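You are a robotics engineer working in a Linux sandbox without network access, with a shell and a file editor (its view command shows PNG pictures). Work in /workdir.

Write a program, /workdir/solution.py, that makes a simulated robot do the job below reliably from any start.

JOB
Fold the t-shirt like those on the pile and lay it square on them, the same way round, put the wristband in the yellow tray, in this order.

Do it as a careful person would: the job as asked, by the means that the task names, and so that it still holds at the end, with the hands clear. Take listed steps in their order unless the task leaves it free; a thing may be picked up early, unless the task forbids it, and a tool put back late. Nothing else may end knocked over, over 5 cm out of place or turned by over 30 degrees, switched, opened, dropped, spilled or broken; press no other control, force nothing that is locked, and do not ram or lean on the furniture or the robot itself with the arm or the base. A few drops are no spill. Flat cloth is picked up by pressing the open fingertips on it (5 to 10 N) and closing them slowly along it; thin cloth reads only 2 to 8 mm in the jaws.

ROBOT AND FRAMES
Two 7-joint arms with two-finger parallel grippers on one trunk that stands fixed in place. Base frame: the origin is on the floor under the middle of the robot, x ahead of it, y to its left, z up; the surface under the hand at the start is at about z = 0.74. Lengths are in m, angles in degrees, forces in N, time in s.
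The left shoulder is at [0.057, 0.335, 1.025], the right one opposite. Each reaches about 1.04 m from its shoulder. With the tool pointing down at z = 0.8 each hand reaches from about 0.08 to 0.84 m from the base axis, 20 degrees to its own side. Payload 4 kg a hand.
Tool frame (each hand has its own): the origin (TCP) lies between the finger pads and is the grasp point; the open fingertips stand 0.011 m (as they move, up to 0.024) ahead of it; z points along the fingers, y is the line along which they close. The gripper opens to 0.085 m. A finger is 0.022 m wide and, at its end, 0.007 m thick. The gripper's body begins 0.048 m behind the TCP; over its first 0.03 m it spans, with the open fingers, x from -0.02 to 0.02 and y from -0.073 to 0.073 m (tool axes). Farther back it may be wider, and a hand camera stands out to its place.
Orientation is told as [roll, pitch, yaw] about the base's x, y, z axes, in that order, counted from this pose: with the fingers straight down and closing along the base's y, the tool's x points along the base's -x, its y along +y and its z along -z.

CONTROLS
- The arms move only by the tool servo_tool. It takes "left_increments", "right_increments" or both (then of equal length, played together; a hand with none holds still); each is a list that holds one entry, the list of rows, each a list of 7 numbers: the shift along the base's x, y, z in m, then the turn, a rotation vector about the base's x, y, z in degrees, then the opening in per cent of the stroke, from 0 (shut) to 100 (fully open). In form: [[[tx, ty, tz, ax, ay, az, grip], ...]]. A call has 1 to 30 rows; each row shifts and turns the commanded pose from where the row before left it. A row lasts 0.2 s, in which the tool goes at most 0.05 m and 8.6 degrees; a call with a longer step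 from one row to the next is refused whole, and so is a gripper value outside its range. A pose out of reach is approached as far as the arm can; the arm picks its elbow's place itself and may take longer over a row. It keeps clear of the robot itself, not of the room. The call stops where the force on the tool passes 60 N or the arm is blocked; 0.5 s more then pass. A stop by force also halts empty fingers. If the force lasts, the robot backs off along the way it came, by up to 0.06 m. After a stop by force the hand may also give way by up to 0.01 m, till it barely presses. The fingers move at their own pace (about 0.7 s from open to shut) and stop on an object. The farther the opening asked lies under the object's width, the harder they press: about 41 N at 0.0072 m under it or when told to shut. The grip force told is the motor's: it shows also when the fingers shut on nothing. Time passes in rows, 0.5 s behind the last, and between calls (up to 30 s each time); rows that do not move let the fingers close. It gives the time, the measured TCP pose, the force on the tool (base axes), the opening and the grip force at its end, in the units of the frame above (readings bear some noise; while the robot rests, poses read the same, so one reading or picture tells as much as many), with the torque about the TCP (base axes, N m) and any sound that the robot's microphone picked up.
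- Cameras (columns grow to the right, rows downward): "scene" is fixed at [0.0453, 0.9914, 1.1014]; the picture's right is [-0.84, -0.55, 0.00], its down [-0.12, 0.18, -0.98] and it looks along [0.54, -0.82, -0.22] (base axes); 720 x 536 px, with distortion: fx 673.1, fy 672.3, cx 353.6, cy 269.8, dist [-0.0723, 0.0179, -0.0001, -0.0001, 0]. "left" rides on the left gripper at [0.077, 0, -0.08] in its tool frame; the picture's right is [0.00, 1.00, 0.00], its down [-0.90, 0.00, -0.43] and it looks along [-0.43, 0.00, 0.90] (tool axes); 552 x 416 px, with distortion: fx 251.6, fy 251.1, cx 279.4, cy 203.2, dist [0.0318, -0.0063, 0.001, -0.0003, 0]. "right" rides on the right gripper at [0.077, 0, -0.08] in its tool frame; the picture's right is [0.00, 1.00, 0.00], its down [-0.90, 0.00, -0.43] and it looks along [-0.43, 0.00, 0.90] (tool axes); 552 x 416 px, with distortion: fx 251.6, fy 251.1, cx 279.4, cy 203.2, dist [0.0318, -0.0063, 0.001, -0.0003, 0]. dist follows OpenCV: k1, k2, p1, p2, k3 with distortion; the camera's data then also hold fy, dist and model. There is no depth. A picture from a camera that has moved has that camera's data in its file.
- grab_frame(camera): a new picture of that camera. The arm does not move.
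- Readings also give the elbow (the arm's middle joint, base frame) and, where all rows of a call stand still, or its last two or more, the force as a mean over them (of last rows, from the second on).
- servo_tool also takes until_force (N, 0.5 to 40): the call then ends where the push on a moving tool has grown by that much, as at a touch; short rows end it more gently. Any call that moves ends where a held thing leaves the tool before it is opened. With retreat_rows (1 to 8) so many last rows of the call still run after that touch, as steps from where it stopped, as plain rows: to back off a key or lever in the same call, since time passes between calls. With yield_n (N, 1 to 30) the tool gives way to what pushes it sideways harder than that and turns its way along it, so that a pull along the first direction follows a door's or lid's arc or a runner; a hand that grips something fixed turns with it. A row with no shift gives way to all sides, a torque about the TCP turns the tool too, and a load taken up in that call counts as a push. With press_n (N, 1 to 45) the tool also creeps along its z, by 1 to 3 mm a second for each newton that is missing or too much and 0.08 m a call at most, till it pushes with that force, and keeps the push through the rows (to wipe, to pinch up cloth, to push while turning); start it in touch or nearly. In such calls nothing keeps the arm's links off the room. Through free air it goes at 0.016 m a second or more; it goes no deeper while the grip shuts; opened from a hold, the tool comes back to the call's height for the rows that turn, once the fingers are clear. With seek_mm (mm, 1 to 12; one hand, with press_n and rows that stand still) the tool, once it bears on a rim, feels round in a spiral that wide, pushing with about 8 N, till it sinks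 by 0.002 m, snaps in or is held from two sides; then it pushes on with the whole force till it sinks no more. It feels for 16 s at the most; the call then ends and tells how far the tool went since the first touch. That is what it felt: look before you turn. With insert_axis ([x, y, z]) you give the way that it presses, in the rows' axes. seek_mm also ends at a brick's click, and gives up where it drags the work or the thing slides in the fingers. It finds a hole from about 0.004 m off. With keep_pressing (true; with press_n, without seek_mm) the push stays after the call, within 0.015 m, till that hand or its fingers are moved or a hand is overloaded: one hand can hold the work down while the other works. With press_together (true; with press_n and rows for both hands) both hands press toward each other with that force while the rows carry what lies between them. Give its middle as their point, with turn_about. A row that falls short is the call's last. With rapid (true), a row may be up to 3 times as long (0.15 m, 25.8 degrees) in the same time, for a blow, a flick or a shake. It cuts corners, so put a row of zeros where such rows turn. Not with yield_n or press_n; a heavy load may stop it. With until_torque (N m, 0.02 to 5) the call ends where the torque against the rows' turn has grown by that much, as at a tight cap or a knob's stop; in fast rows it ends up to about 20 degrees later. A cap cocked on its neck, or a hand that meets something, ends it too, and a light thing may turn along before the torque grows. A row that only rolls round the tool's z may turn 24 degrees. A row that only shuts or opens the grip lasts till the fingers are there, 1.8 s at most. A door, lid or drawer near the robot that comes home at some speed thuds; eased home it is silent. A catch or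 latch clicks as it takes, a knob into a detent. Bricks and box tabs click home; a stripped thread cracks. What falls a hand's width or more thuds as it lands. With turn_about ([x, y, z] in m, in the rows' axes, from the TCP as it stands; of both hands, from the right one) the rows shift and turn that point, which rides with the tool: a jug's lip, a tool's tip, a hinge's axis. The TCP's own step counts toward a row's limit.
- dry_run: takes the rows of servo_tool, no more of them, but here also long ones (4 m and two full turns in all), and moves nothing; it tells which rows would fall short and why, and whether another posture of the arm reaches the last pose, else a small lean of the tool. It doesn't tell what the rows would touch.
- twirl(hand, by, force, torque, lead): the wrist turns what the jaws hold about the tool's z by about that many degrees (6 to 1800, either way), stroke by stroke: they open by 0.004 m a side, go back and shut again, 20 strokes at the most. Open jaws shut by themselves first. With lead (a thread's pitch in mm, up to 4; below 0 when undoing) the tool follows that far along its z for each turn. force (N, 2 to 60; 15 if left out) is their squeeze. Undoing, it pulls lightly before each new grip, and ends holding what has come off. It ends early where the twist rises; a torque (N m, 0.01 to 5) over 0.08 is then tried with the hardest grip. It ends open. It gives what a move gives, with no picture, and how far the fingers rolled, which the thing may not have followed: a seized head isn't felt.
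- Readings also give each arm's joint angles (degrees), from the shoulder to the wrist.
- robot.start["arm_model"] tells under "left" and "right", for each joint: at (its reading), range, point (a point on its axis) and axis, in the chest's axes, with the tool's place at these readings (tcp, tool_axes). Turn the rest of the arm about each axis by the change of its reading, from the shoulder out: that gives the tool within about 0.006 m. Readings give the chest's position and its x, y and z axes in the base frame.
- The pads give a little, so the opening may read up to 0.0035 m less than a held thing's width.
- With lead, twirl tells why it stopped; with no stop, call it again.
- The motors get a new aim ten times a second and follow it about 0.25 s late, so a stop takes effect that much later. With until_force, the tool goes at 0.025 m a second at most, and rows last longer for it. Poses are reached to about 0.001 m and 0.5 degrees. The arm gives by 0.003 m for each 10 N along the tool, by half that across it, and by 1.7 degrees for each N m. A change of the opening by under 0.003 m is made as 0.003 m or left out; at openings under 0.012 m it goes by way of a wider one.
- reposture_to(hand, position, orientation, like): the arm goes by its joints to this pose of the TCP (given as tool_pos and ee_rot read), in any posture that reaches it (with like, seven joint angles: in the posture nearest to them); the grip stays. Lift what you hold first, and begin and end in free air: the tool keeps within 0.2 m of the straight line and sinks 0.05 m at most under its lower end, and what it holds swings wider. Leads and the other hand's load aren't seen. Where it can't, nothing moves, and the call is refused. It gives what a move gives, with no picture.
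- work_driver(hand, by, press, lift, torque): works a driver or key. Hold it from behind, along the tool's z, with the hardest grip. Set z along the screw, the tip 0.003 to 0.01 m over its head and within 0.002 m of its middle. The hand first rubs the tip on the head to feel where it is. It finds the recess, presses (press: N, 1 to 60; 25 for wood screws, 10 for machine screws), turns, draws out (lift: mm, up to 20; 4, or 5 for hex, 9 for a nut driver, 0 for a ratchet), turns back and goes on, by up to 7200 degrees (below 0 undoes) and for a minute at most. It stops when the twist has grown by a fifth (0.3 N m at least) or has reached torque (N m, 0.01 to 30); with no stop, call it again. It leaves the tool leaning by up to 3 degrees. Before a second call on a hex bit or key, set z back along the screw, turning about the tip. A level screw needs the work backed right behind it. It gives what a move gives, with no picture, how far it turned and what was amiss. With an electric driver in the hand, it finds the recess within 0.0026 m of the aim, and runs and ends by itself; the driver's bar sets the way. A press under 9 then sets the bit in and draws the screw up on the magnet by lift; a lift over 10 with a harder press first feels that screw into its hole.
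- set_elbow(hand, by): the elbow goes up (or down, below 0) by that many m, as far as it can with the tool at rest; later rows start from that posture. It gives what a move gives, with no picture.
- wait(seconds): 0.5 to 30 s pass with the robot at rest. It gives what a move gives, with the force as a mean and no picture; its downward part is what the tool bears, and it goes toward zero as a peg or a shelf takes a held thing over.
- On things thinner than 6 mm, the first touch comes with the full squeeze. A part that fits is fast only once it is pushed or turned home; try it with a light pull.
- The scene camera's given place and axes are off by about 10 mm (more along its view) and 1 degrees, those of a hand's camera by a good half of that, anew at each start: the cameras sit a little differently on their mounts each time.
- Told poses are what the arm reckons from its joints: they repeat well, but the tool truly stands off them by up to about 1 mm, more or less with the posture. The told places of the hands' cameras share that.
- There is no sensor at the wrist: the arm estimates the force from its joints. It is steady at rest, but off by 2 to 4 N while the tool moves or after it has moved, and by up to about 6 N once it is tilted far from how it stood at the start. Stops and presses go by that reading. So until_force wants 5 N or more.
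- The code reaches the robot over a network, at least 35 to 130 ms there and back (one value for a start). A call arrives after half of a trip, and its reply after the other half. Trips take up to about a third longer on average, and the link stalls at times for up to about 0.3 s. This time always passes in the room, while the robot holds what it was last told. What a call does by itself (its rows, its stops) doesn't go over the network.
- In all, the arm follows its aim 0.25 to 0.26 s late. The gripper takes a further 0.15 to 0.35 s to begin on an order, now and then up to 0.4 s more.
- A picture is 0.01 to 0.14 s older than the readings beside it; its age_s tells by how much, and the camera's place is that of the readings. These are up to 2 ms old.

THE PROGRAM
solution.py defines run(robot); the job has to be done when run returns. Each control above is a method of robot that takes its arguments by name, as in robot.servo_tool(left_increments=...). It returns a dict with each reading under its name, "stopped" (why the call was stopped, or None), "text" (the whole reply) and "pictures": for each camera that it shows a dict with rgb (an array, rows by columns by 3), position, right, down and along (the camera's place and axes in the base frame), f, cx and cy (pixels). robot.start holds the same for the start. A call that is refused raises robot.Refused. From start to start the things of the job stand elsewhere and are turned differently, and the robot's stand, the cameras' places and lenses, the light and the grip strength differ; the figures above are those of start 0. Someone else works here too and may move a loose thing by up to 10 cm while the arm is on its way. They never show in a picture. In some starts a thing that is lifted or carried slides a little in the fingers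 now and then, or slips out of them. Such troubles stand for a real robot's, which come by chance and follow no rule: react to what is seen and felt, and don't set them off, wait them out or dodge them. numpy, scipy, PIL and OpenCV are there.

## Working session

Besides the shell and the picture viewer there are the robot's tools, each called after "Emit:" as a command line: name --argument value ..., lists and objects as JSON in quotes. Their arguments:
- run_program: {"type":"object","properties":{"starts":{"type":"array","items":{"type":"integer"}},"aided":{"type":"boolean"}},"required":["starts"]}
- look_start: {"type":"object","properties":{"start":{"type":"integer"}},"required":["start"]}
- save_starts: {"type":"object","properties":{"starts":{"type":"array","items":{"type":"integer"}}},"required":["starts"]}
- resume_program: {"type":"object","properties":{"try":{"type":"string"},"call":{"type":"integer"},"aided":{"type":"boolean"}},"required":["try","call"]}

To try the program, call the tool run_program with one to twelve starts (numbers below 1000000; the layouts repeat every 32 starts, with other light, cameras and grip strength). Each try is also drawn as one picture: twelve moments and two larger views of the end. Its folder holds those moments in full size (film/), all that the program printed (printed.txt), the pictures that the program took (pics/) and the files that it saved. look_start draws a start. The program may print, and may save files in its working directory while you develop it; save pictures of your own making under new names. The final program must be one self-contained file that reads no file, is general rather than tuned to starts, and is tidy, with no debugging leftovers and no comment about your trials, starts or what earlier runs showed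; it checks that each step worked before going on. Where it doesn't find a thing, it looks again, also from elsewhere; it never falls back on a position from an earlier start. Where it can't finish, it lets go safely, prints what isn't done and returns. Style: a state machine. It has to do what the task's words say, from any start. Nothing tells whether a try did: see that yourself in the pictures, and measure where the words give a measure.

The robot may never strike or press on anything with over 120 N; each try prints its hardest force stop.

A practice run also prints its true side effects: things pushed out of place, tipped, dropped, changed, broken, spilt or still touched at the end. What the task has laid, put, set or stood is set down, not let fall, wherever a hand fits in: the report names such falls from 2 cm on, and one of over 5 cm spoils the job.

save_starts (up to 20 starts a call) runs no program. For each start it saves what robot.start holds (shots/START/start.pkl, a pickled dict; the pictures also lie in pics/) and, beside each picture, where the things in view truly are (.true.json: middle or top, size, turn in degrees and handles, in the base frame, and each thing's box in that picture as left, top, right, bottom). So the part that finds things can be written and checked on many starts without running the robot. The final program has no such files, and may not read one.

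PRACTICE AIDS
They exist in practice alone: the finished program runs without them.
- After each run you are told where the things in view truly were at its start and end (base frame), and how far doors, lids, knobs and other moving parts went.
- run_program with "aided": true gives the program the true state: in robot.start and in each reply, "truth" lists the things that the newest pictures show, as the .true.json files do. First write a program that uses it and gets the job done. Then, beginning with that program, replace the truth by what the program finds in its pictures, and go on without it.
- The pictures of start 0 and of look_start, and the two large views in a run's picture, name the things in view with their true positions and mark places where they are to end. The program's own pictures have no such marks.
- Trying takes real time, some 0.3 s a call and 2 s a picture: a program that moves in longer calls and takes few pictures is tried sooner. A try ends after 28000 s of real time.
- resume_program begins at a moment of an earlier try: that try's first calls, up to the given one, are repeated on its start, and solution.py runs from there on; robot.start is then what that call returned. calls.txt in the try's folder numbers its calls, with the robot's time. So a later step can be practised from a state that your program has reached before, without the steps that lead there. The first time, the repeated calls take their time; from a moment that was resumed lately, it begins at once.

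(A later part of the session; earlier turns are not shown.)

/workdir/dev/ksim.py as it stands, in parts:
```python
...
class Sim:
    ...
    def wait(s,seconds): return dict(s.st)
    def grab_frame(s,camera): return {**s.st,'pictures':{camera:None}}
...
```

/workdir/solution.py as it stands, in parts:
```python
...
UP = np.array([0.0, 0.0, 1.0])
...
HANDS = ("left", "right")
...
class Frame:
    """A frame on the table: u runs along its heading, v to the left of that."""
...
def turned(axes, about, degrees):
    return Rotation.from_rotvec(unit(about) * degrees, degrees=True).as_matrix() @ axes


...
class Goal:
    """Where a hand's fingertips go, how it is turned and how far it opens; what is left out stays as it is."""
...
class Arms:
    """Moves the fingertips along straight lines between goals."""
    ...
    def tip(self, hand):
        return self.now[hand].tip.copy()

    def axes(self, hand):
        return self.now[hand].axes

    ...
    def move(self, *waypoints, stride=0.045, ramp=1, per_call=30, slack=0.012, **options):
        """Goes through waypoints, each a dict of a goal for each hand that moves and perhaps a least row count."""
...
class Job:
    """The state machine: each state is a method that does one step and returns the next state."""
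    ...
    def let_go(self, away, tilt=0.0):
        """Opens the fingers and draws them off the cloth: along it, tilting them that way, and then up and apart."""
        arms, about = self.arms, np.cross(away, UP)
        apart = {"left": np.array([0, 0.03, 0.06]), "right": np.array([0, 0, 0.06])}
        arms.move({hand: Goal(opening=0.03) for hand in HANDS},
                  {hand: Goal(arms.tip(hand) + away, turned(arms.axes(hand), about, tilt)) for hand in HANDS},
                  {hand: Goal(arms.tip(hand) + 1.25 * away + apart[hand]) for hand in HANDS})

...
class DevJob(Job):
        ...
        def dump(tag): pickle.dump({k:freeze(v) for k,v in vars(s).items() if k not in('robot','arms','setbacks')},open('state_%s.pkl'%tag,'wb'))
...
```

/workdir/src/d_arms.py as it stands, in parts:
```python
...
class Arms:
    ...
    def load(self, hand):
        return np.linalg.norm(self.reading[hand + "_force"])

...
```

```bash
cd /workdir; sed -n '/== INSPECT -> STACK/,$p' runs/034_start812/trace.txt | cut -c1-260 | head -80
```

```text
== INSPECT -> STACK call 62 stray 0.0000 top 0.7692 
#63/63 stack n=7 t=116.2 wall=899  
     r [0.347, -0.2145, 1.2577] F [-2.0, -2.2, -1.2] o 0.0 27.2 [  1  -4 -21  72   2 103 -22]
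#65/65 stack n=3 t=117.5 wall=902  
     r [0.346, -0.3451, 1.2583] F [-2.0, -1.1, -0.6] o 0.0 27.0 [ -9  -8  -3  75  -2 103   5]
#67/67 stack n=10 t=120.6 wall=909  
     r [0.422, -0.3447, 0.8256] F [-0.9, 0.8, 1.1] o 0.0 27.0 [ -7  27  -6 120   5  33  -2]
#68/68 stack n=20 t=123.3 wall=916 stopped in row 10 (right hand): the force on the tool changed by as much as was asked; the commanded pose now lies on the row's line, as far along as the tool got 
     r [0.4227, -0.3443, 0.802] F [-0.1, 1.0, 0.4] o 0.0 24.1 [ -7  31  -5 121   5  28  -3]
#69/69 stack n=3 t=124.5 wall=919  
     r [0.4221, -0.3448, 0.9239] F [-1.6, 0.2, 0.6] o 0.0 26.9 [ -9  16  -7 112   2  51   0]
#70/70 stack n=6 t=127.1 wall=922  
     l [0.5001, 0.2499, 1.1259] F [0.1, 0.0, 0.3] o 0.0 26.9 [ -5  20 -24  69   8  92 -17]
     r [0.4995, -0.2501, 1.1241] F [-1.6, -1.0, 1.6] o 0.0 27.5 [  4  19 -10  70   3  92 -13]
#71/71 stack n=1 t=128.7 wall=925  
     l [0.5002, 0.251, 1.1259] F [0.5, 0.5, 2.1] o 0.0 27.5 [ -5  20 -24  69   8  92 -17]
     r [0.4996, -0.2501, 1.1241] F [-1.5, -1.0, 1.6] o 0.0 27.5 [  4  19 -10  70   3  92 -13]
#72/72 stack n=12 t=131.8 wall=931  
     l [0.5401, 0.0547, 0.8657] F [2.6, 0.9, 2.1] o 0.0 27.2 [ -6  49 -46  87  19  48  54]
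     r [0.5357, -0.0755, 0.8635] F [-0.5, -0.9, -0.6] o 0.0 27.4 [  33   41    9   82   -7   57 -115]
#75/75 stack n=2 t=133.4 wall=940  
     l [0.5398, 0.0551, 0.7815] F [1.3, -0.5, 1.2] o 0.0653 0.0 [ -4  56 -41  91  23  37  54]
     r [0.5352, -0.0757, 0.7794] F [-2.0, -1.2, 0.0] o 0.0653 0.0 [  32   48    7   86   -7   47 -114]
#76/76 stack n=10 t=137.8 wall=1079  
     l [0.5407, 0.0531, 0.769] F [3.2, 0.5, 6.4] o 0.0061 25.9 [ -4  57 -40  91  24  35  53]
     r [0.5368, -0.074, 0.7687] F [-1.4, -1.1, 8.3] o 0.0067 29.7 [  32   49    7   86   -8   45 -114]
#77/77 stack n=1 t=138.7 wall=1109  
     l [0.5395, 0.0546, 0.7957] F [1.1, -2.2, 0.0] o 0.0061 25.6 [ -5  54 -42  91  23  39  54]
     r [0.5347, -0.0754, 0.793] F [-1.0, 0.7, -0.8] o 0.0064 29.1 [  32   47    7   86   -7   48 -114]
#78/78 stack n=14 t=142.1 wall=1212  
     l [0.5379, 0.0662, 1.1879] F [1.3, -10.4, -1.2] o 0.0061 25.4 [ -2  36 -52  44  11  98  54]
     r [0.533, -0.0875, 1.1876] F [-1.3, 9.6, -0.3] o 0.0064 28.9 [  30   35   11   31   -8  114 -116]
#79/79 stack n=13 t=145.3 wall=1288  
     l [0.6161, -0.2583, 1.1838] F [1.4, -6.3, -1.0] o 0.0061 25.2 [ 32  51 -42  24  22  67  37]
     r [0.6227, -0.416, 1.1878] F [-2.0, 7.7, 1.0] o 0.0064 28.4 [ -6  39  12  23  -9 114 -77]
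#80/80 stack n=8 t=147.5 wall=1338  
     l [0.6123, -0.2586, 1.1438] F [1.1, -7.9, 0.4] o 0.0061 25.0 [ 33  53 -42  25  22  69  37]
     r [0.6184, -0.4158, 1.1459] F [-1.9, 5.6, -1.4] o 0.0064 29.1 [ -6  40  12  30  -9 110 -77]
#81/81 stack n=4 t=149.1 wall=1379  
     l [0.5132, -0.2625, 1.0463] F [1.4, -7.8, 2.7] o 0.0061 25.0 [ 39  57 -39  26  21  82  32]
     r [0.5162, -0.4174, 1.0444] F [-1.3, 8.1, -1.9] o 0.0064 29.0 [ -5  22  10  80  -4  79 -74]
#82/82 stack n=9 t=151.5 wall=1454  
     l [0.2778, -0.2692, 0.8248] F [0.8, -7.2, 2.5] o 0.0061 25.3 [ 48  50 -32  86  30  32   0]
     r [0.2793, -0.4242, 0.8219] F [0.3, 9.2, -0.4] o 0.0064 28.9 [-16  20  10 138  -8  28 -56]
#83/83 stack n=5 t=155.2 wall=1549  
     l [0.2326, -0.2374, 0.8849] F [0.7, -6.9, 1.6] o 0.0301 0.1 [ 35  49 -48  86  17  43   9]
     r [0.2363, -0.4251, 0.8852] F [-2.0, 5.8, 0.2] o 0.0304 0.1 [ -7  16  17 128   2  56 -66]
#84/84 stack n=4 t=156.9 wall=1587 stopped in row 4 (right hand): the arm was blocked; the commanded pose is now the measured one 
     l [0.3093, -0.1406, 0.9677] F [1.7, -13.9, -1.4] o 0.0301 1.0 [ 12  42 -59  90  12  50  23]
     r [0.3311, -0.3524, 0.9461] F [-2.6, 16.7, 0.8] o 0.0304 0.0 [ -5  18  13 110 -12  74 -67]
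== STACK -> INSPECT call 85 stray 0.0000 top 0.7670 
#86/86 tuck_side n=11 t=159.5 wall=1645 stopped in row 5 (right hand): the force on the tool passed its limit at 60 N (the readings are from after the stop); the commanded pose is now the measured one 
     l [0.3572, -0.0457, 1.0112] F [1.7, -0.6, -0.1] o 0.016 0.0 [  0  29 -56  94   4  56  14]
     r [0.3805, -0.2723, 0.9988] F [-0.9, 0.2, -0.3] o 0.0189 0.1 [  0  16   6 101 -17  80 -57]
== INSPECT -> INSPECT call 87 stray 0.0000 top 0.7670 
#88/88 tuck_side n=9 t=163.8 wall=1665  
     l [0.4996, 0.2491, 1.1245] F [0.9, 0.6, 1.0] o 0.0 25.5 [-11  22 -33  69  12  93 -20]
     r [0.4993, -0.2501, 1.1246] F [-1.1, 0.4, -1.1] o 0.0 27.5 [  6  18  -6  70   2  92 -12]
#89/89 tuck_side n=1 t=165.3 wall=1668  
     l [0.4999, 0.2501, 1.1245] F [0.8, -0.8, 0.1] o 0.0 26.1 [-11  21 -33  69  12  93 -20]
     r [0.4993, -0.2501, 1.1246] F [-1.2, 0.4, -1.1] o 0.0 27.4 [  6  18  -6  70   2  92 -12]
#90/90 tuck_side n=6 t=167.1 wall=1671  
     l [0.3369, 0.1645, 1.224] F [1.0, -2.1, 0.5] o 0.0 26.2 [ -6  -3 -38  77   3  97 -31]
     r [0.3372, -0.1156, 1.2239] F [-1.1, -0.6, -1.9] o 0.0 27.1 [ 26   1 -18  74   8  98 -43]
#93/93 tuck_side n=6 t=169.2 wall=1676  
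     l [0.594, 0.1635, 1.2229] F [0.9, -1.0, 0.8] o 0.0 25.6 [  4  26 -37  47  27  93 -30]
     r [0.594, -0.1162, 1.2224] F [-1.9, 0.5, 0.2] o 0.0 27.1 [ 21  27 -12  43  15  93 -28]
== INSPECT -> SURVEY call 95 stray 0.0000 top 0.7670 
#96/96 survey n=5 t=171.4 wall=1682  
     l [0.4996, 0.2494, 1.1252] F [1.2, 0.0, 1.6] o 0.0 26.2 [-15  23 -40  69  15  93 -22]
     r [0.4993, -0.2501, 1.1245] F [-1.2, -1.0, 0.3] o 0.0 27.7 [  2  19 -12  70   4  91 -13]
#97/97 survey n=-1 t=173.1 wall=1685  
     l [0.5005, 0.2502, 1.1247] F [0.0, -0.7, 1.4] o 0.0 25.2 [ -3  20 -20  69   7  92 -16]
#98/98 survey n=1 t=173.9 wall=1687  
     l [0.4991, 0.2505, 1.1247] F [1.5, 0.1, 0.5] o 0.0 25.2 [ -3  19 -20  70   6  92 -16]
     r [0.4997, -0.2498, 1.1244] F [-1.9, -0.6, 0.2] o 0.0 26.8 [  2  19 -12  70   4  92 -14]
#99/99 survey n=11 t=176.8 wall=1692  
     l [0.4995, 0.4961, 1.1735] F [1.1, -0.8, 0.2] o 0.0 25.9 [-12  20   4  60   9  98 -73]
     r [0.4998, -0.4467, 1.174] F [-0.9, 0.9, 0.9] o 0.0 27.2 [ -2  19  10  61   7  98 -77]
#102/102 survey n=11 t=180.0 wall=1698  
```

View /workdir/runs/034_start812/film.png

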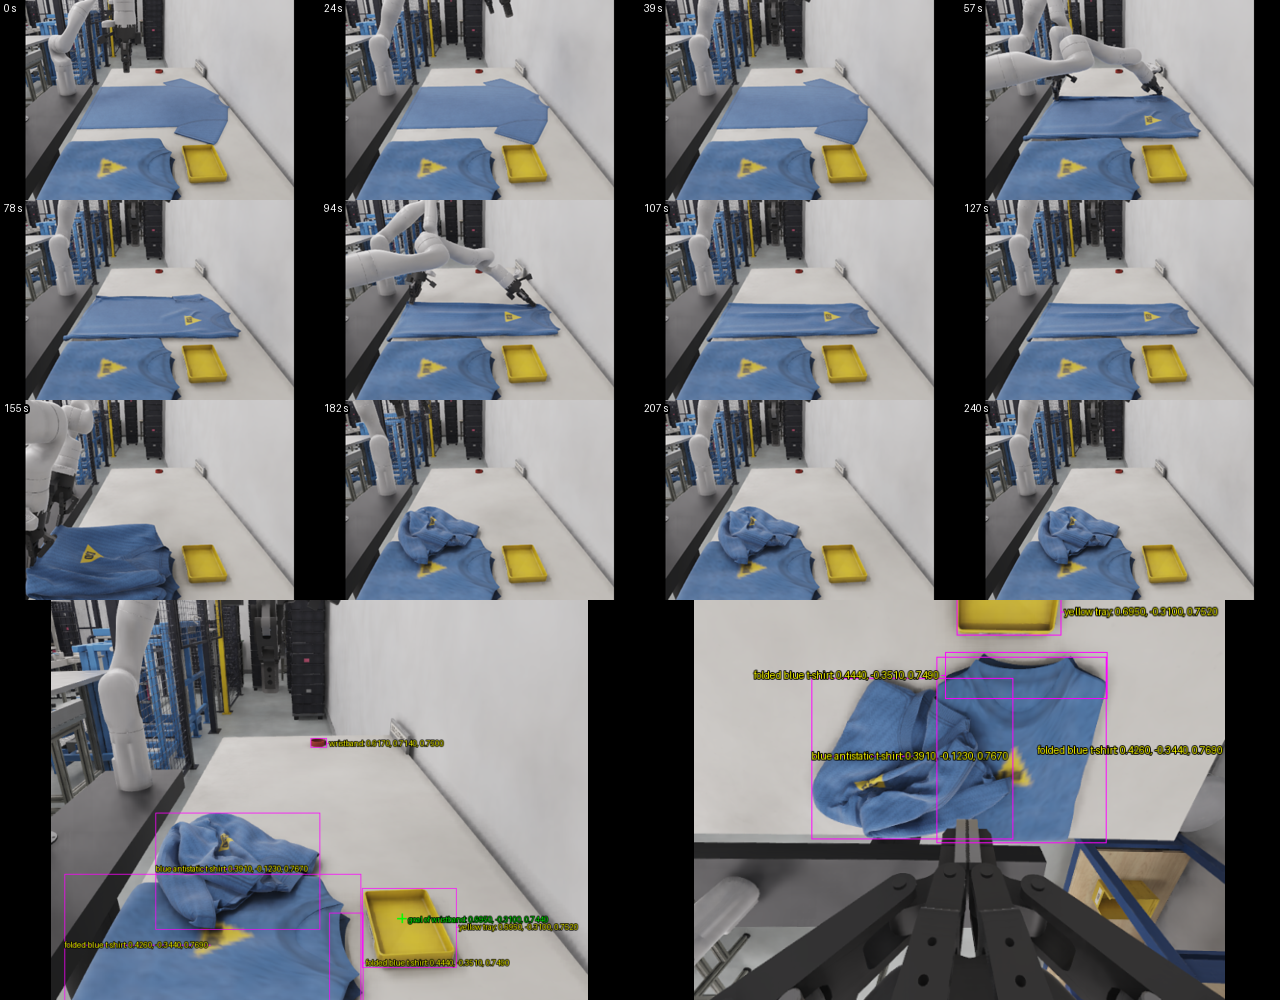

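```bash
cd /workdir && cat > dev/letgo.py <<'EOF'
import sys,glob,pickle,numpy as np
for d in sorted(sum([glob.glob('runs/%s*'%a) for a in sys.argv[1:]],[])):
    try: L=pickle.load(open(d+'/log.pkl','rb'))
    except Exception: continue
    S=[r for g,r in L if g=='stack' and 'left_force' in r]
    idx=[i for i,r in enumerate(S) if all(0.001<r.get(h+'_opening',0)<.015 for h in('left','right'))]
    if not idx: continue
    i=idx[-1]
    T=lambda r:(r['right_force'][1]-r['left_force'][1])/2
    touch=[r['right_tool_pos'][2]-.0245 for r in S[:idx[0]] if r.get('stopped')]
    print(d[5:],'L%-2d'%(int(d.split('start')[1].split('_')[0])%32),'T',' '.join('%4.1f'%T(r) for r in S[i-1:i+3]),'| o %.1f %.1f'%(1000*S[i]['left_opening'],1000*S[i]['right_opening']),'| zr %.4f'%(S[i]['right_tool_pos'][2]-.0245),'Fz %.1f %.1f'%(S[i]['left_force'][2],S[i]['right_force'][2]),np.round(touch,4))
EOF
python3 dev/letgo.py 030 031 033 034; python3 dev/met.py view/met.png $(ls runs | grep ^034)
```

```text
030_start673 L1  T  0.1  1.9 -0.2  0.2 | o 8.4 7.1 | zr 0.7951 Fz -0.7 1.4 []
030_start677 L5  T  2.7  2.8 -0.3 -1.0 | o 5.9 6.8 | zr 0.7956 Fz 3.8 1.1 []
030_start680 L8  T  0.2  1.8 -1.3  0.0 | o 6.2 6.6 | zr 0.7954 Fz 2.9 1.6 []
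030_start682 L10 T  2.5  3.7  0.4 -0.2 | o 7.6 8.0 | zr 0.7979 Fz 0.2 1.2 []
030_start683 L11 T -0.5  0.5 -0.4  0.5 | o 7.7 7.3 | zr 0.7913 Fz 6.8 3.9 []
030_start688 L16 T  5.5  6.2  1.5  1.4 | o 6.2 8.2 | zr 0.7993 Fz 1.2 1.0 []
030_start690 L18 T  0.7  0.3  0.6  1.6 | o 6.9 6.9 | zr 0.7998 Fz 3.6 0.5 []
030_start692 L20 T  4.0  4.4  1.8  1.6 | o 4.8 6.1 | zr 0.7979 Fz 0.9 0.1 []
030_start694 L22 T  1.7  1.2  0.2 -1.0 | o 6.0 6.4 | zr 0.8016 Fz 1.7 -0.4 []
030_start696 L24 T  4.2  5.0  0.6  0.2 | o 6.4 8.8 | zr 0.8008 Fz 3.5 -0.3 []
030_start700 L28 T  1.7  1.2 -0.3 -0.1 | o 6.4 6.4 | zr 0.7970 Fz 2.4 0.5 []
030_start703 L31 T  3.0  4.2  0.9 -1.0 | o 6.8 7.3 | zr 0.7934 Fz 2.1 1.1 []
031_start704 L0  T  3.3  3.0  1.1  1.4 | o 7.7 7.0 | zr 0.7965 Fz 0.7 3.7 []
031_start707 L3  T  6.4  7.2  0.4  1.3 | o 6.0 7.7 | zr 0.7990 Fz 0.8 0.9 []
031_start710 L6  T  4.6  5.8 -0.2 -0.9 | o 5.3 7.1 | zr 0.7950 Fz 0.4 1.5 []
031_start711 L7  T  6.7  8.1  0.5 -0.8 | o 6.5 6.8 | zr 0.8008 Fz 0.9 1.0 []
031_start719 L15 T  5.8  6.8  0.6 -0.1 | o 6.4 7.6 | zr 0.7964 Fz 2.2 1.6 []
031_start723 L19 T  6.0  9.2 -1.1 -0.4 | o 6.8 8.0 | zr 0.8018 Fz -0.8 -0.2 []
031_start725 L21 T  4.8  5.5  1.1  1.1 | o 5.0 7.3 | zr 0.7975 Fz 0.4 0.4 []
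031_start730 L26 T  6.7  7.2  1.0  1.5 | o 6.8 6.8 | zr 0.7981 Fz -0.9 0.9 []
031_start731 L27 T  6.4  6.5  0.5  0.6 | o 6.7 7.7 | zr 0.7969 Fz 1.9 0.6 []
031_start733 L29 T  7.5  8.4 -0.1 -0.2 | o 5.9 6.5 | zr 0.7979 Fz 1.4 -1.4 []
031_start734 L30 T  4.7  8.0  1.8  0.8 | o 7.6 6.7 | zr 0.7956 Fz 3.1 2.2 []
031_start742 L6  T  6.6  8.4 -0.1  0.2 | o 5.3 6.6 | zr 0.8013 Fz 1.7 0.0 []
033_start835 L3  T  6.5  7.8 -0.7  0.2 | o 6.5 7.2 | zr 0.8014 Fz -1.7 -0.7 []
033_start837 L5  T  5.8  6.6  0.5  0.8 | o 6.7 7.8 | zr 0.7902 Fz 0.1 4.3 []
033_start838 L6  T 15.7 16.4  8.1  7.7 | o 4.9 7.2 | zr 0.7870 Fz 12.6 21.5 []
033_start840 L8  T  8.0  8.2 -0.6  0.0 | o 6.0 6.4 | zr 0.8000 Fz -1.3 1.8 []
033_start841 L9  T  5.6  6.5 -0.5 -0.6 | o 6.7 6.7 | zr 0.7960 Fz -0.7 -0.3 []
033_start854 L22 T  6.0  4.2 -0.5  0.2 | o 5.3 6.4 | zr 0.7984 Fz 1.9 0.4 []
033_start867 L3  T  7.0  7.0  0.9  1.8 | o 5.2 7.2 | zr 0.7935 Fz 4.5 3.5 []
033_start869 L5  T  6.0  4.4 -0.1  0.2 | o 6.0 7.3 | zr 0.7971 Fz -0.6 1.1 []
033_start870 L6  T  8.2  7.8  1.1  0.4 | o 6.5 6.5 | zr 0.7972 Fz 1.9 1.1 []
033_start872 L8  T  8.4  7.9 -0.1  0.2 | o 6.0 7.2 | zr 0.7955 Fz 2.6 0.2 []
033_start873 L9  T  8.2  8.8 -0.6 -0.4 | o 6.4 7.3 | zr 0.7949 Fz 0.9 0.4 []
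033_start886 L22 T  7.2  8.0  0.6 -0.3 | o 6.4 6.8 | zr 0.7990 Fz 0.7 1.6 []
034_start812 L12 T  7.9  8.2  6.3 15.3 | o 6.1 6.4 | zr 0.7974 Fz 2.5 -0.4 [0.7775]
034_start813 L13 T  7.4  7.5  1.0  1.4 | o 7.3 7.3 | zr 0.7968 Fz 1.1 0.0 [0.7771]
034_start815 L15 T  6.4  6.1  1.2  0.6 | o 6.7 7.6 | zr 0.7993 Fz -0.5 1.0 [0.7784]
034_start816 L16 T  7.2  8.1 -0.2 -1.4 | o 7.2 7.7 | zr 0.7980 Fz -1.5 -0.1 [0.7774]
034_start818 L18 T  6.8  5.3 -0.1 -0.3 | o 7.3 7.5 | zr 0.7982 Fz -1.5 0.2 [0.7783]
034_start821 L21 T  8.2 10.4 -0.1  0.8 | o 7.2 6.8 | zr 0.7976 Fz 1.1 1.8 [0.7779]
034_start825 L25 T  9.2  8.1  1.0  0.3 | o 6.4 6.4 | zr 0.7987 Fz 0.2 0.6 [0.7778]
034_start828 L28 T  8.4  8.7 -0.1 -0.1 | o 6.4 7.2 | zr 0.7976 Fz 0.2 1.8 [0.7783]
034_start830 L30 T  7.3  6.7 -0.4  0.4 | o 9.3 7.5 | zr 0.7976 Fz 0.8 -0.7 [0.7783]
034_start832 L0  T  8.1  9.7  1.1  0.6 | o 5.9 6.4 | zr 0.7978 Fz 1.6 -0.4 [0.7778]
034_start834 L2  T  8.8  8.6 -2.8 -1.2 | o 7.2 7.7 | zr 0.7968 Fz 2.5 -0.2 [0.7775]
034_start838 L6  T  4.0  6.2 -1.4 -0.2 | o 6.1 6.7 | zr 0.7972 Fz 3.2 -0.4 [0.7788]
813 L13 in  79  74 w 276 tl 33+30 tr +6 o 7.3 7.3 n1 | L 142 153 141 R 141 143 141 | W 299 out   8   3 hump  15 ev  -1
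815 L15 in  79  75 w 276 tl 21+27 tr +1 o 6.7 7.6 n1 | L 139 144 156 R 141 144 149 | W 312 out  12  12 hump  11 ev  -6
816 L16 in  79  75 w 274 tl 31+27 tr +2 o 7.2 7.7 n1 | L 139 145 147 R 137 144 150 | W 300 out   5   8 hump  11 ev -12
818 L18 in  79  75 w 262 tl 26+27 tr -0 o 7.3 7.5 n1 | L 129 136 148 R 131 137 141 | W 291 out  13   5 hump  13 ev  -6
821 L21 in  79  74 w 261 tl 33+43 tr +7 o 7.2 6.8 n1 | L 133 142 138 R 128 139 147 | W 291 out   6   9 hump  11 ev  -8
825 L25 in  79  74 w 273 tl 20+19 tr -1 o 6.4 6.4 n1 | L 139 145 151 R 135 143 147 | W 300 out   6   6 hump  12 ev  -7
828 L28 in  80  75 w 258 tl 33+27 tr +1 o 6.4 7.2 n1 | L 133 138 133 R 129 132 140 | W 290 out  11   8 hump  15 ev -11
830 L30 in  80  74 w 263 tl 33+45 tr +7 o 9.3 7.5 n1 | L 130 135 136 R 135 138 137 | W 276 out   2   2 hump  18 ev  -3
832 L0  in  79  74 w 260 tl 33+33 tr +5 o 5.9 6.4 n1 | L 136 145 150 R 131 132 138 | W 291 out   6   8 hump  11 ev  -5
834 L2  in  80  74 w 265 tl 33+35 tr +4 o 7.2 7.7 n1 | L 133 135 141 R 128 135 147 | W 290 out   5  15 hump  16 ev -20
838 L6  in  79  75 w 270 tl 33+46 tr +9 o 6.1 6.7 n1 | L 141 138 141 R 134 144 144 | W 290 out   5   2 hump  10 ev  -4
```

```bash
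cd /workdir && ls runs/034_start812/film runs/033_start838/film; sed -n 78,90p runs/034_start812/calls.txt | cut -c1-400
```

```text
runs/033_start838/film:
00_0s.png
01_25s.png
02_48s.png
03_68s.png
04_93s.png
05_114s.png
06_141s.png
07_149s.png
08_156s.png
09_169s.png
10_213s.png
11_250s.png

runs/034_start812/film:
00_0s.png
01_24s.png
02_39s.png
03_57s.png
04_78s.png
05_94s.png
06_107s.png
07_127s.png
08_155s.png
09_182s.png
10_207s.png
11_240s.png
78 142.1 s servo_tool
79 145.3 s servo_tool
80 147.5 s servo_tool
81 149.1 s servo_tool
82 151.5 s servo_tool
83 155.2 s servo_tool
84 156.9 s servo_tool
85 158.0 s wait
86 159.5 s servo_tool
87 160.6 s wait
88 163.8 s servo_tool
89 165.3 s servo_tool
90 167.1 s servo_tool
```

```bash
cd /workdir; cat src/[a-e]_*.py > solution.py; cat >> solution.py <<'EOF'

def run(robot):
    import pickle
    a=Arms(robot); snaps=[]
    for h in HANDS: a.now[h].opening=0.0
    def show(tag):
        r=robot.wait(seconds=0.5); a.reading.update(r)
        print(tag,[(r[h+'_tool_pos'],r[h+'_force'],r[h+'_opening'],r[h+'_finger_force']) for h in HANDS])
        snaps.append((tag,{c:robot.grab_frame(camera=c)['pictures'][c] for c in('scene','left','right')})); pickle.dump(snaps,open('snaps.pkl','wb'))
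    show('held')
    L=pickle.load(open('/workdir/runs/034_start812/state_stack.pkl','rb')) if False else None
    along=np.array([1.,0,0]); away=0.004*UP-0.04*along; about=np.cross(away,UP)
    a.move({h:Goal(opening=0.03) for h in HANDS},{h:Goal(a.tip(h)+away,turned(a.axes(h),about,16)) for h in HANDS}); show('opened')
    a.move({h:Goal(a.tip(h)+0.03*UP) for h in HANDS}); show('up')
    a.move({'left':Goal(a.tip('left')+[0,-.03,0])}); show('relaxed')
    a.move({h:Goal(opening=0.06) for h in HANDS}); show('wide')
    a.move({h:Goal(a.tip(h)+0.06*UP) for h in HANDS}); show('up2')
EOF
```

```text
(no output)
```

Emit:
resume_program --try "034_start812" --call 82

```text
start 812: the program ran to its end; ended at 168 s after 29 calls; force stops 0; side effects: none; picture: runs/035_start812/film.png
truly, at the start (base frame, m): blue antistatic t-shirt middle [0.6, 0.17, 0.742], its own corners (two of the hem, then the upper outer ends) [[0.233, -0.079, 0.742], [0.233, 0.419, 0.741], [0.783, 0.532, 0.742], [0.782, -0.192, 0.741]], the middle of its top edge [0.913, 0.17, 0.742], 100% lying open; wristband middle [0.617, 0.714, 0.75], turned 97.0 degrees; yellow tray top [0.695, -0.31, 0.744], turned -90.0 degrees; folded blue t-shirt middle [0.426, -0.344, 0.769], turned -89.0 degrees; folded blue t-shirt middle [0.444, -0.351, 0.749], turned -92.0 degrees; yellow tray middle [0.695, -0.31, 0.752], turned -90.0 degrees
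truly, at the end (base frame, m): blue antistatic t-shirt middle [0.412, -0.344, 0.791], its own corners (two of the hem, then the upper outer ends) [[0.553, -0.247, 0.784], [0.573, -0.448, 0.783], [0.504, -0.389, 0.787], [0.52, -0.353, 0.791]], the middle of its top edge [0.592, -0.339, 0.781], 30% lying open; wristband middle [0.617, 0.714, 0.75], turned 97.0 degrees; yellow tray top [0.695, -0.31, 0.744], turned -90.0 degrees; folded blue t-shirt middle [0.426, -0.344, 0.769], turned -89.0 degrees; folded blue t-shirt middle [0.444, -0.351, 0.749], turned -92.0 degrees
held [([0.2777, -0.2694, 0.8246], [1.5, -6.3, 2.8], 0.0061, 24.7), ([0.2792, -0.4237, 0.822], [-0.3, 8.6, -0.5], 0.0064, 29.2)]
opened [([0.2431, -0.2645, 0.8231], [1.2, -0.3, 1.8], 0.0301, 0.0), ([0.2464, -0.4263, 0.8236], [-1.8, 0.4, 0.5], 0.0304, 0.1)]
up [([0.2426, -0.2645, 0.853], [2.9, 2.1, 0.6], 0.0301, 0.0), ([0.2462, -0.4266, 0.8538], [-2.2, 0.6, -0.6], 0.0304, 0.0)]
relaxed [([0.2426, -0.2946, 0.8535], [0.9, 0.9, 0.7], 0.0301, 0.0), ([0.2462, -0.4266, 0.8538], [-2.4, -0.2, -1.0], 0.0304, 0.0)]
wide [([0.2428, -0.2944, 0.8526], [0.0, 0.4, 0.8], 0.0602, 0.1), ([0.2462, -0.4266, 0.8538], [-2.3, -0.2, -1.0], 0.0605, 0.0)]
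up2 [([0.2429, -0.2945, 0.9128], [1.7, -0.9, 0.0], 0.0602, 0.0), ([0.2464, -0.4267, 0.9136], [-1.9, 1.0, -1.7], 0.0605, 0.1)]
```

View /workdir/view/met.png

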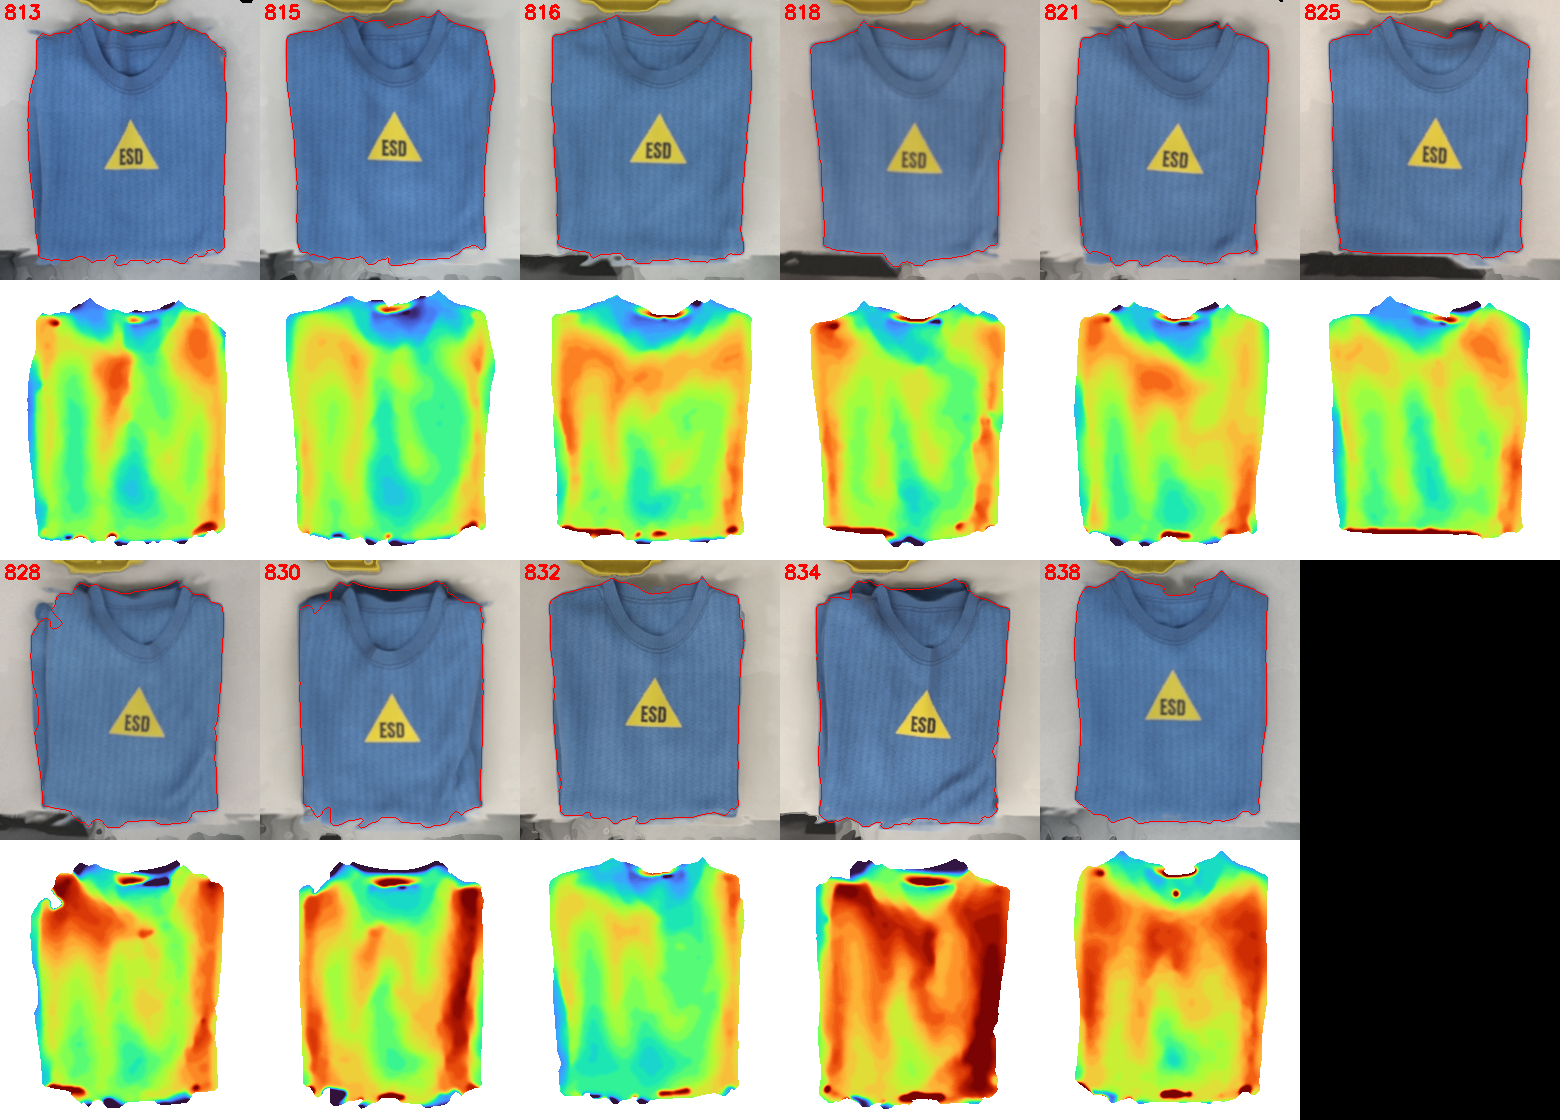

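```bash
cd /workdir; python3 - <<'EOF'
import pickle,cv2,numpy as np
S=pickle.load(open('runs/035_start812/snaps.pkl','rb'))
rows=[]
for tag,P in S[:3]:
    ims=[cv2.resize(P[c]['rgb'][...,::-1],(552,416)) for c in('scene','left','right')]
    im=np.hstack(ims).copy(); cv2.putText(im,tag,(5,25),0,.9,(0,0,255),2); rows.append(im)
cv2.imwrite('view/a.png',np.vstack(rows))
EOF
```

```text
(no output)
```

View /workdir/view/a.png

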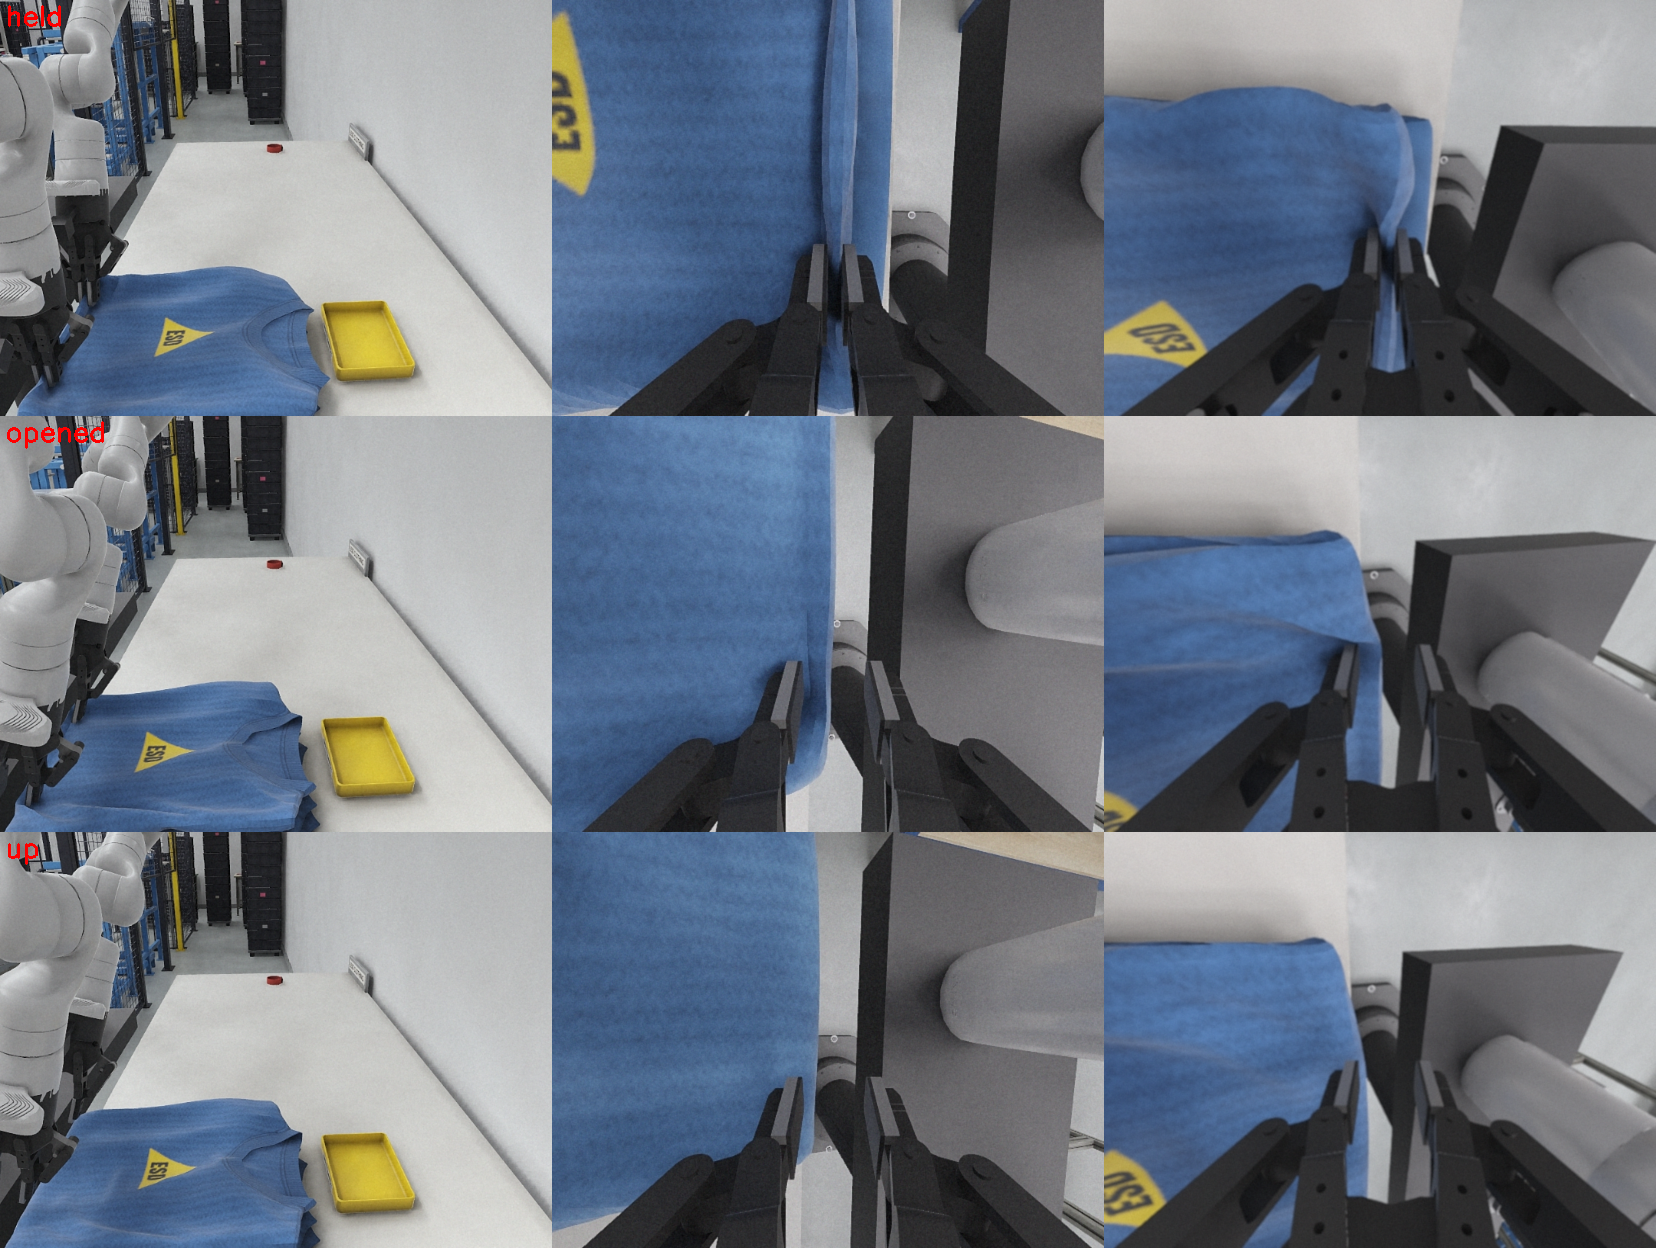

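View /workdir/runs/034_start812/film/08_155s.png

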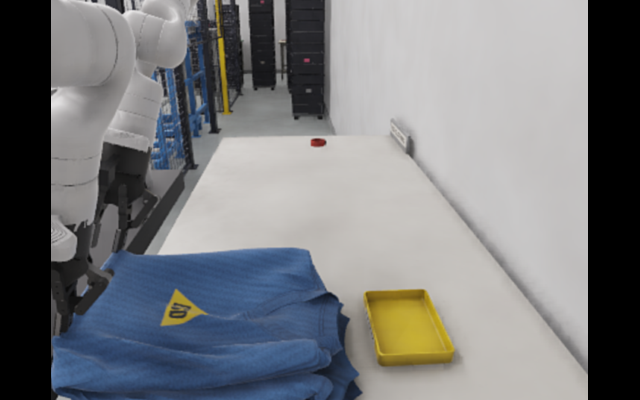

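```bash
cd /workdir && python3 - <<'EOF'
import sys,glob,pickle,numpy as np
for d in sorted(glob.glob('runs/03[134]*')):
    L=pickle.load(open(d+'/log.pkl','rb'))
    S=[r for g,r in L if g=='stack' and 'left_force' in r]
    idx=[i for i,r in enumerate(S) if all(0.001<r.get(h+'_opening',0)<.015 for h in('left','right'))]
    i=idx[-1]; t0=S[i]['time_s']
    print(d[5:],'dt %.2f'%(S[i+1]['time_s']-t0),'prev %.2f'%(t0-S[i-1]['time_s']),'ff',S[i]['left_finger_force'],S[i]['right_finger_force'],'after',S[i+1]['left_force'],S[i+1]['right_force'],S[i+1]['left_ft_torque'],S[i+1]['right_ft_torque'])
EOF
cat runs/035_start812/calls.txt | tail -32
```

```text
031_start704 dt 2.30 prev 3.40 ff 9.7 16.8 after [-1.7, -2.2, -2.4] [2.2, -0.1, 1.5] [0.17, -0.11, 0.11] [-0.07, 0.2, -0.15]
031_start707 dt 4.30 prev 3.20 ff 16.7 6.0 after [-0.2, 0.4, 2.1] [-0.1, 1.2, 1.0] [0.33, -0.06, -0.07] [-0.13, -0.03, 0.02]
031_start710 dt 3.40 prev 3.10 ff 43.1 30.1 after [-2.3, 0.5, -1.8] [2.2, 0.1, -1.0] [-0.08, -0.13, 0.28] [0.07, 0.32, 0.0]
031_start711 dt 3.50 prev 3.40 ff 18.3 25.2 after [0.7, -2.0, 1.8] [0.6, -1.0, 2.1] [0.25, 0.15, -0.13] [0.16, 0.02, -0.26]
031_start719 dt 3.60 prev 3.50 ff 29.2 26.2 after [1.2, 0.5, 0.3] [-1.2, 1.7, -0.6] [-0.12, 0.11, -0.22] [-0.18, -0.12, -0.05]
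031_start723 dt 4.00 prev 3.20 ff 17.8 26.0 after [-0.2, -0.4, -2.5] [0.5, -2.5, 1.3] [-0.17, 0.06, -0.09] [0.36, 0.2, -0.03]
031_start725 dt 3.50 prev 3.20 ff 26.9 15.1 after [-1.2, -1.2, -1.3] [-2.7, 0.9, -0.4] [0.22, -0.13, 0.0] [0.09, -0.22, 0.09]
031_start730 dt 3.10 prev 3.30 ff 18.8 21.0 after [0.3, -0.3, -2.5] [-2.9, 1.7, -1.7] [-0.14, 0.13, -0.11] [-0.18, -0.19, -0.04]
031_start731 dt 3.50 prev 3.20 ff 18.1 4.7 after [0.9, -0.5, 0.2] [0.4, 0.5, 0.2] [0.12, 0.09, -0.03] [-0.07, 0.03, -0.02]
031_start733 dt 3.40 prev 3.40 ff 26.6 29.5 after [0.4, -0.3, 0.0] [-0.3, -0.5, -1.5] [0.13, -0.16, 0.1] [0.04, 0.09, -0.04]
031_start734 dt 4.10 prev 3.30 ff 20.1 15.5 after [-3.3, -1.9, 0.1] [-1.0, 1.7, 0.7] [0.29, -0.44, 0.09] [-0.12, -0.31, -0.05]
031_start742 dt 4.10 prev 3.20 ff 13.4 21.8 after [0.1, -0.5, 2.0] [-0.6, -0.7, 1.1] [0.13, -0.15, -0.05] [0.07, -0.12, 0.0]
033_start835 dt 4.00 prev 2.70 ff 13.7 12.3 after [1.7, 1.1, -1.2] [-0.3, -0.3, -1.6] [-0.25, 0.22, -0.23] [-0.08, 0.11, -0.04]
033_start837 dt 4.20 prev 2.60 ff 9.3 14.0 after [0.2, -0.4, -1.0] [0.0, 0.5, 0.8] [-0.1, 0.07, 0.04] [-0.02, -0.06, 0.03]
033_start838 dt 4.60 prev 1.30 ff 36.1 22.2 after [0.5, -7.9, 0.2] [2.7, 8.2, -1.7] [-0.49, -0.18, 0.03] [0.55, 0.61, 0.04]
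033_start840 dt 3.90 prev 2.50 ff 27.2 30.2 after [1.6, 1.0, -1.9] [-1.0, -0.2, 1.1] [-0.33, 0.27, 0.0] [0.11, -0.28, 0.14]
033_start841 dt 3.90 prev 2.50 ff 12.5 21.8 after [-0.8, 2.4, -0.8] [-1.0, 1.4, -2.1] [-0.38, -0.01, 0.08] [0.02, 0.09, 0.0]
033_start854 dt 3.50 prev 2.70 ff 42.1 24.3 after [-1.8, 0.6, 2.1] [-0.2, -0.4, -0.4] [0.1, -0.42, 0.06] [0.2, 0.05, -0.11]
033_start867 dt 3.80 prev 2.50 ff 41.3 20.9 after [-0.2, -2.4, 1.5] [0.9, -0.5, -1.1] [0.39, -0.33, 0.04] [0.25, 0.02, -0.02]
033_start869 dt 3.80 prev 2.80 ff 17.4 14.7 after [0.2, -0.4, -0.6] [1.0, -0.7, -2.4] [-0.08, 0.22, 0.07] [0.07, 0.23, -0.07]
033_start870 dt 4.60 prev 2.70 ff 21.9 21.1 after [0.0, -0.8, 0.8] [-0.3, 1.3, 0.2] [0.57, 0.14, -0.18] [0.05, -0.19, 0.02]
033_start872 dt 5.00 prev 2.80 ff 27.3 22.9 after [0.0, 0.0, 0.9] [-1.2, -0.1, -1.0] [0.02, -0.13, 0.25] [0.01, -0.07, 0.05]
033_start873 dt 4.20 prev 3.00 ff 18.8 29.5 after [-0.3, 0.0, -1.4] [3.0, -1.1, -2.1] [-0.23, -0.06, -0.13] [0.12, 0.57, -0.23]
033_start886 dt 4.10 prev 2.50 ff 20.8 25.2 after [1.5, 0.4, -0.2] [1.4, 1.5, 1.0] [-0.05, 0.38, -0.25] [-0.26, 0.25, 0.09]
034_start812 dt 3.70 prev 2.40 ff 25.3 28.9 after [0.7, -6.9, 1.6] [-2.0, 5.8, 0.2] [0.03, -0.15, -0.09] [0.32, -0.34, 0.14]
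034_start813 dt 3.30 prev 2.50 ff 17.0 12.4 after [-3.2, -3.8, 1.1] [-0.3, -1.7, 0.6] [0.68, -0.25, 0.12] [0.22, -0.24, -0.18]
034_start815 dt 3.10 prev 2.30 ff 11.3 11.5 after [0.6, -1.6, -0.6] [-1.3, 0.9, 0.1] [0.06, 0.19, 0.01] [-0.26, -0.13, 0.04]
034_start816 dt 4.00 prev 2.60 ff 13.7 19.5 after [-1.0, 0.4, -2.3] [1.4, 0.0, -1.6] [-0.16, -0.07, 0.19] [0.0, 0.3, -0.13]
034_start818 dt 3.00 prev 2.40 ff 9.7 13.0 after [0.1, -1.0, -1.7] [-1.3, -1.2, -1.9] [0.03, -0.13, 0.04] [0.29, -0.2, -0.08]
034_start821 dt 3.80 prev 2.40 ff 14.6 20.3 after [-1.0, 0.0, 0.1] [1.0, -0.1, -0.8] [0.04, -0.09, 0.09] [0.1, 0.15, -0.02]
034_start825 dt 3.70 prev 2.40 ff 16.1 18.7 after [-1.4, -0.7, -2.2] [0.8, 1.3, 0.2] [-0.08, -0.06, 0.05] [-0.12, 0.03, 0.13]
034_start828 dt 3.70 prev 2.40 ff 17.8 18.4 after [-1.5, 0.5, -0.3] [-0.2, 0.3, 1.5] [-0.17, 0.0, 0.24] [-0.08, -0.16, 0.1]
034_start830 dt 3.40 prev 2.40 ff 20.2 12.8 after [-0.5, -0.9, -0.7] [0.9, -1.7, -1.5] [0.06, -0.01, 0.0] [0.18, 0.22, -0.01]
034_start832 dt 3.70 prev 2.30 ff 27.6 23.9 after [0.6, -3.1, 0.6] [0.1, -0.8, -3.5] [0.58, -0.18, -0.21] [-0.09, 0.34, -0.13]
034_start834 dt 3.80 prev 2.40 ff 17.3 17.7 after [0.4, 3.6, -1.0] [3.8, -1.9, -0.5] [-0.71, 0.24, -0.03] [0.17, 0.47, -0.31]
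034_start838 dt 4.20 prev 2.50 ff 16.5 21.6 after [0.1, 2.5, 0.5] [1.6, -0.3, -1.4] [-0.37, -0.05, 0.05] [0.28, 0.33, -0.11]
80 147.5 s servo_tool
81 149.1 s servo_tool
82 151.5 s servo_tool
83 152.6 s wait
84 152.8 s grab_frame
85 152.9 s grab_frame
86 153.0 s grab_frame
87 156.4 s servo_tool
88 157.5 s wait
89 157.6 s grab_frame
90 157.7 s grab_frame
91 157.8 s grab_frame
92 158.7 s servo_tool
93 159.8 s wait
94 159.9 s grab_frame
95 160.0 s grab_frame
96 160.1 s grab_frame
97 161.0 s servo_tool
98 162.1 s wait
99 162.2 s grab_frame
100 162.3 s grab_frame
101 162.4 s grab_frame
102 163.9 s servo_tool
103 165.0 s wait
104 165.1 s grab_frame
105 165.3 s grab_frame
106 165.4 s grab_frame
107 166.4 s servo_tool
108 167.6 s wait
109 167.7 s grab_frame
110 167.8 s grab_frame
111 167.9 s grab_frame
```

```bash
cd /workdir && python3 - <<'EOF'
import pickle
s=pickle.load(open('runs/034_start812/state_stack.pkl','rb')); print(s['pile'][2]['frame'])
EOF
cat > dev/probe_head.py <<'EOF'

def probe(robot):
    import pickle
    a=Arms(robot); snaps=[]
    for h in HANDS: a.now[h].opening=0.0
    def show(tag,pics=True):
        r=a.reading
        print(tag,r['time_s'],[(r[h+'_tool_pos'],r[h+'_force'],r[h+'_opening'],r[h+'_finger_force']) for h in HANDS])
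        if pics: snaps.append((tag,{c:robot.grab_frame(camera=c)['pictures'][c] for c in('scene','left','right')})); pickle.dump(snaps,open('snaps.pkl','wb'))
    return a,show
EOF
cat src/[a-e]_*.py dev/probe_head.py > solution.py; cat >> solution.py <<'EOF'
def run(robot):
    a,show=probe(robot)
    job=Job(robot); job.arms=a
    job.let_go(0.004*UP-0.04*Frame((0,0),0.0175).along,16); show('let go')
    if a.reading['right_force'][1]-a.reading['left_force'][1]>7:
        a.move({'left':Goal(a.tip('left')+[0,-.05,0])}); show('relaxed')
        a.move({h:Goal(opening=0.06) for h in HANDS}); show('wide')
        a.move({h:Goal(a.tip(h)+0.06*UP) for h in HANDS}); show('up2')
EOF
```

```text
('__obj__', 'Frame', {'origin': array([ 0.24141894, -0.34774527]), 'yaw': 0.018012841889073917, 'heading': 1.0320598172803923, 'along': array([0.99983777, 0.01801187, 0.        ]), 'across': array([-0.01801187,  0.99983777,  0.        ])})
```

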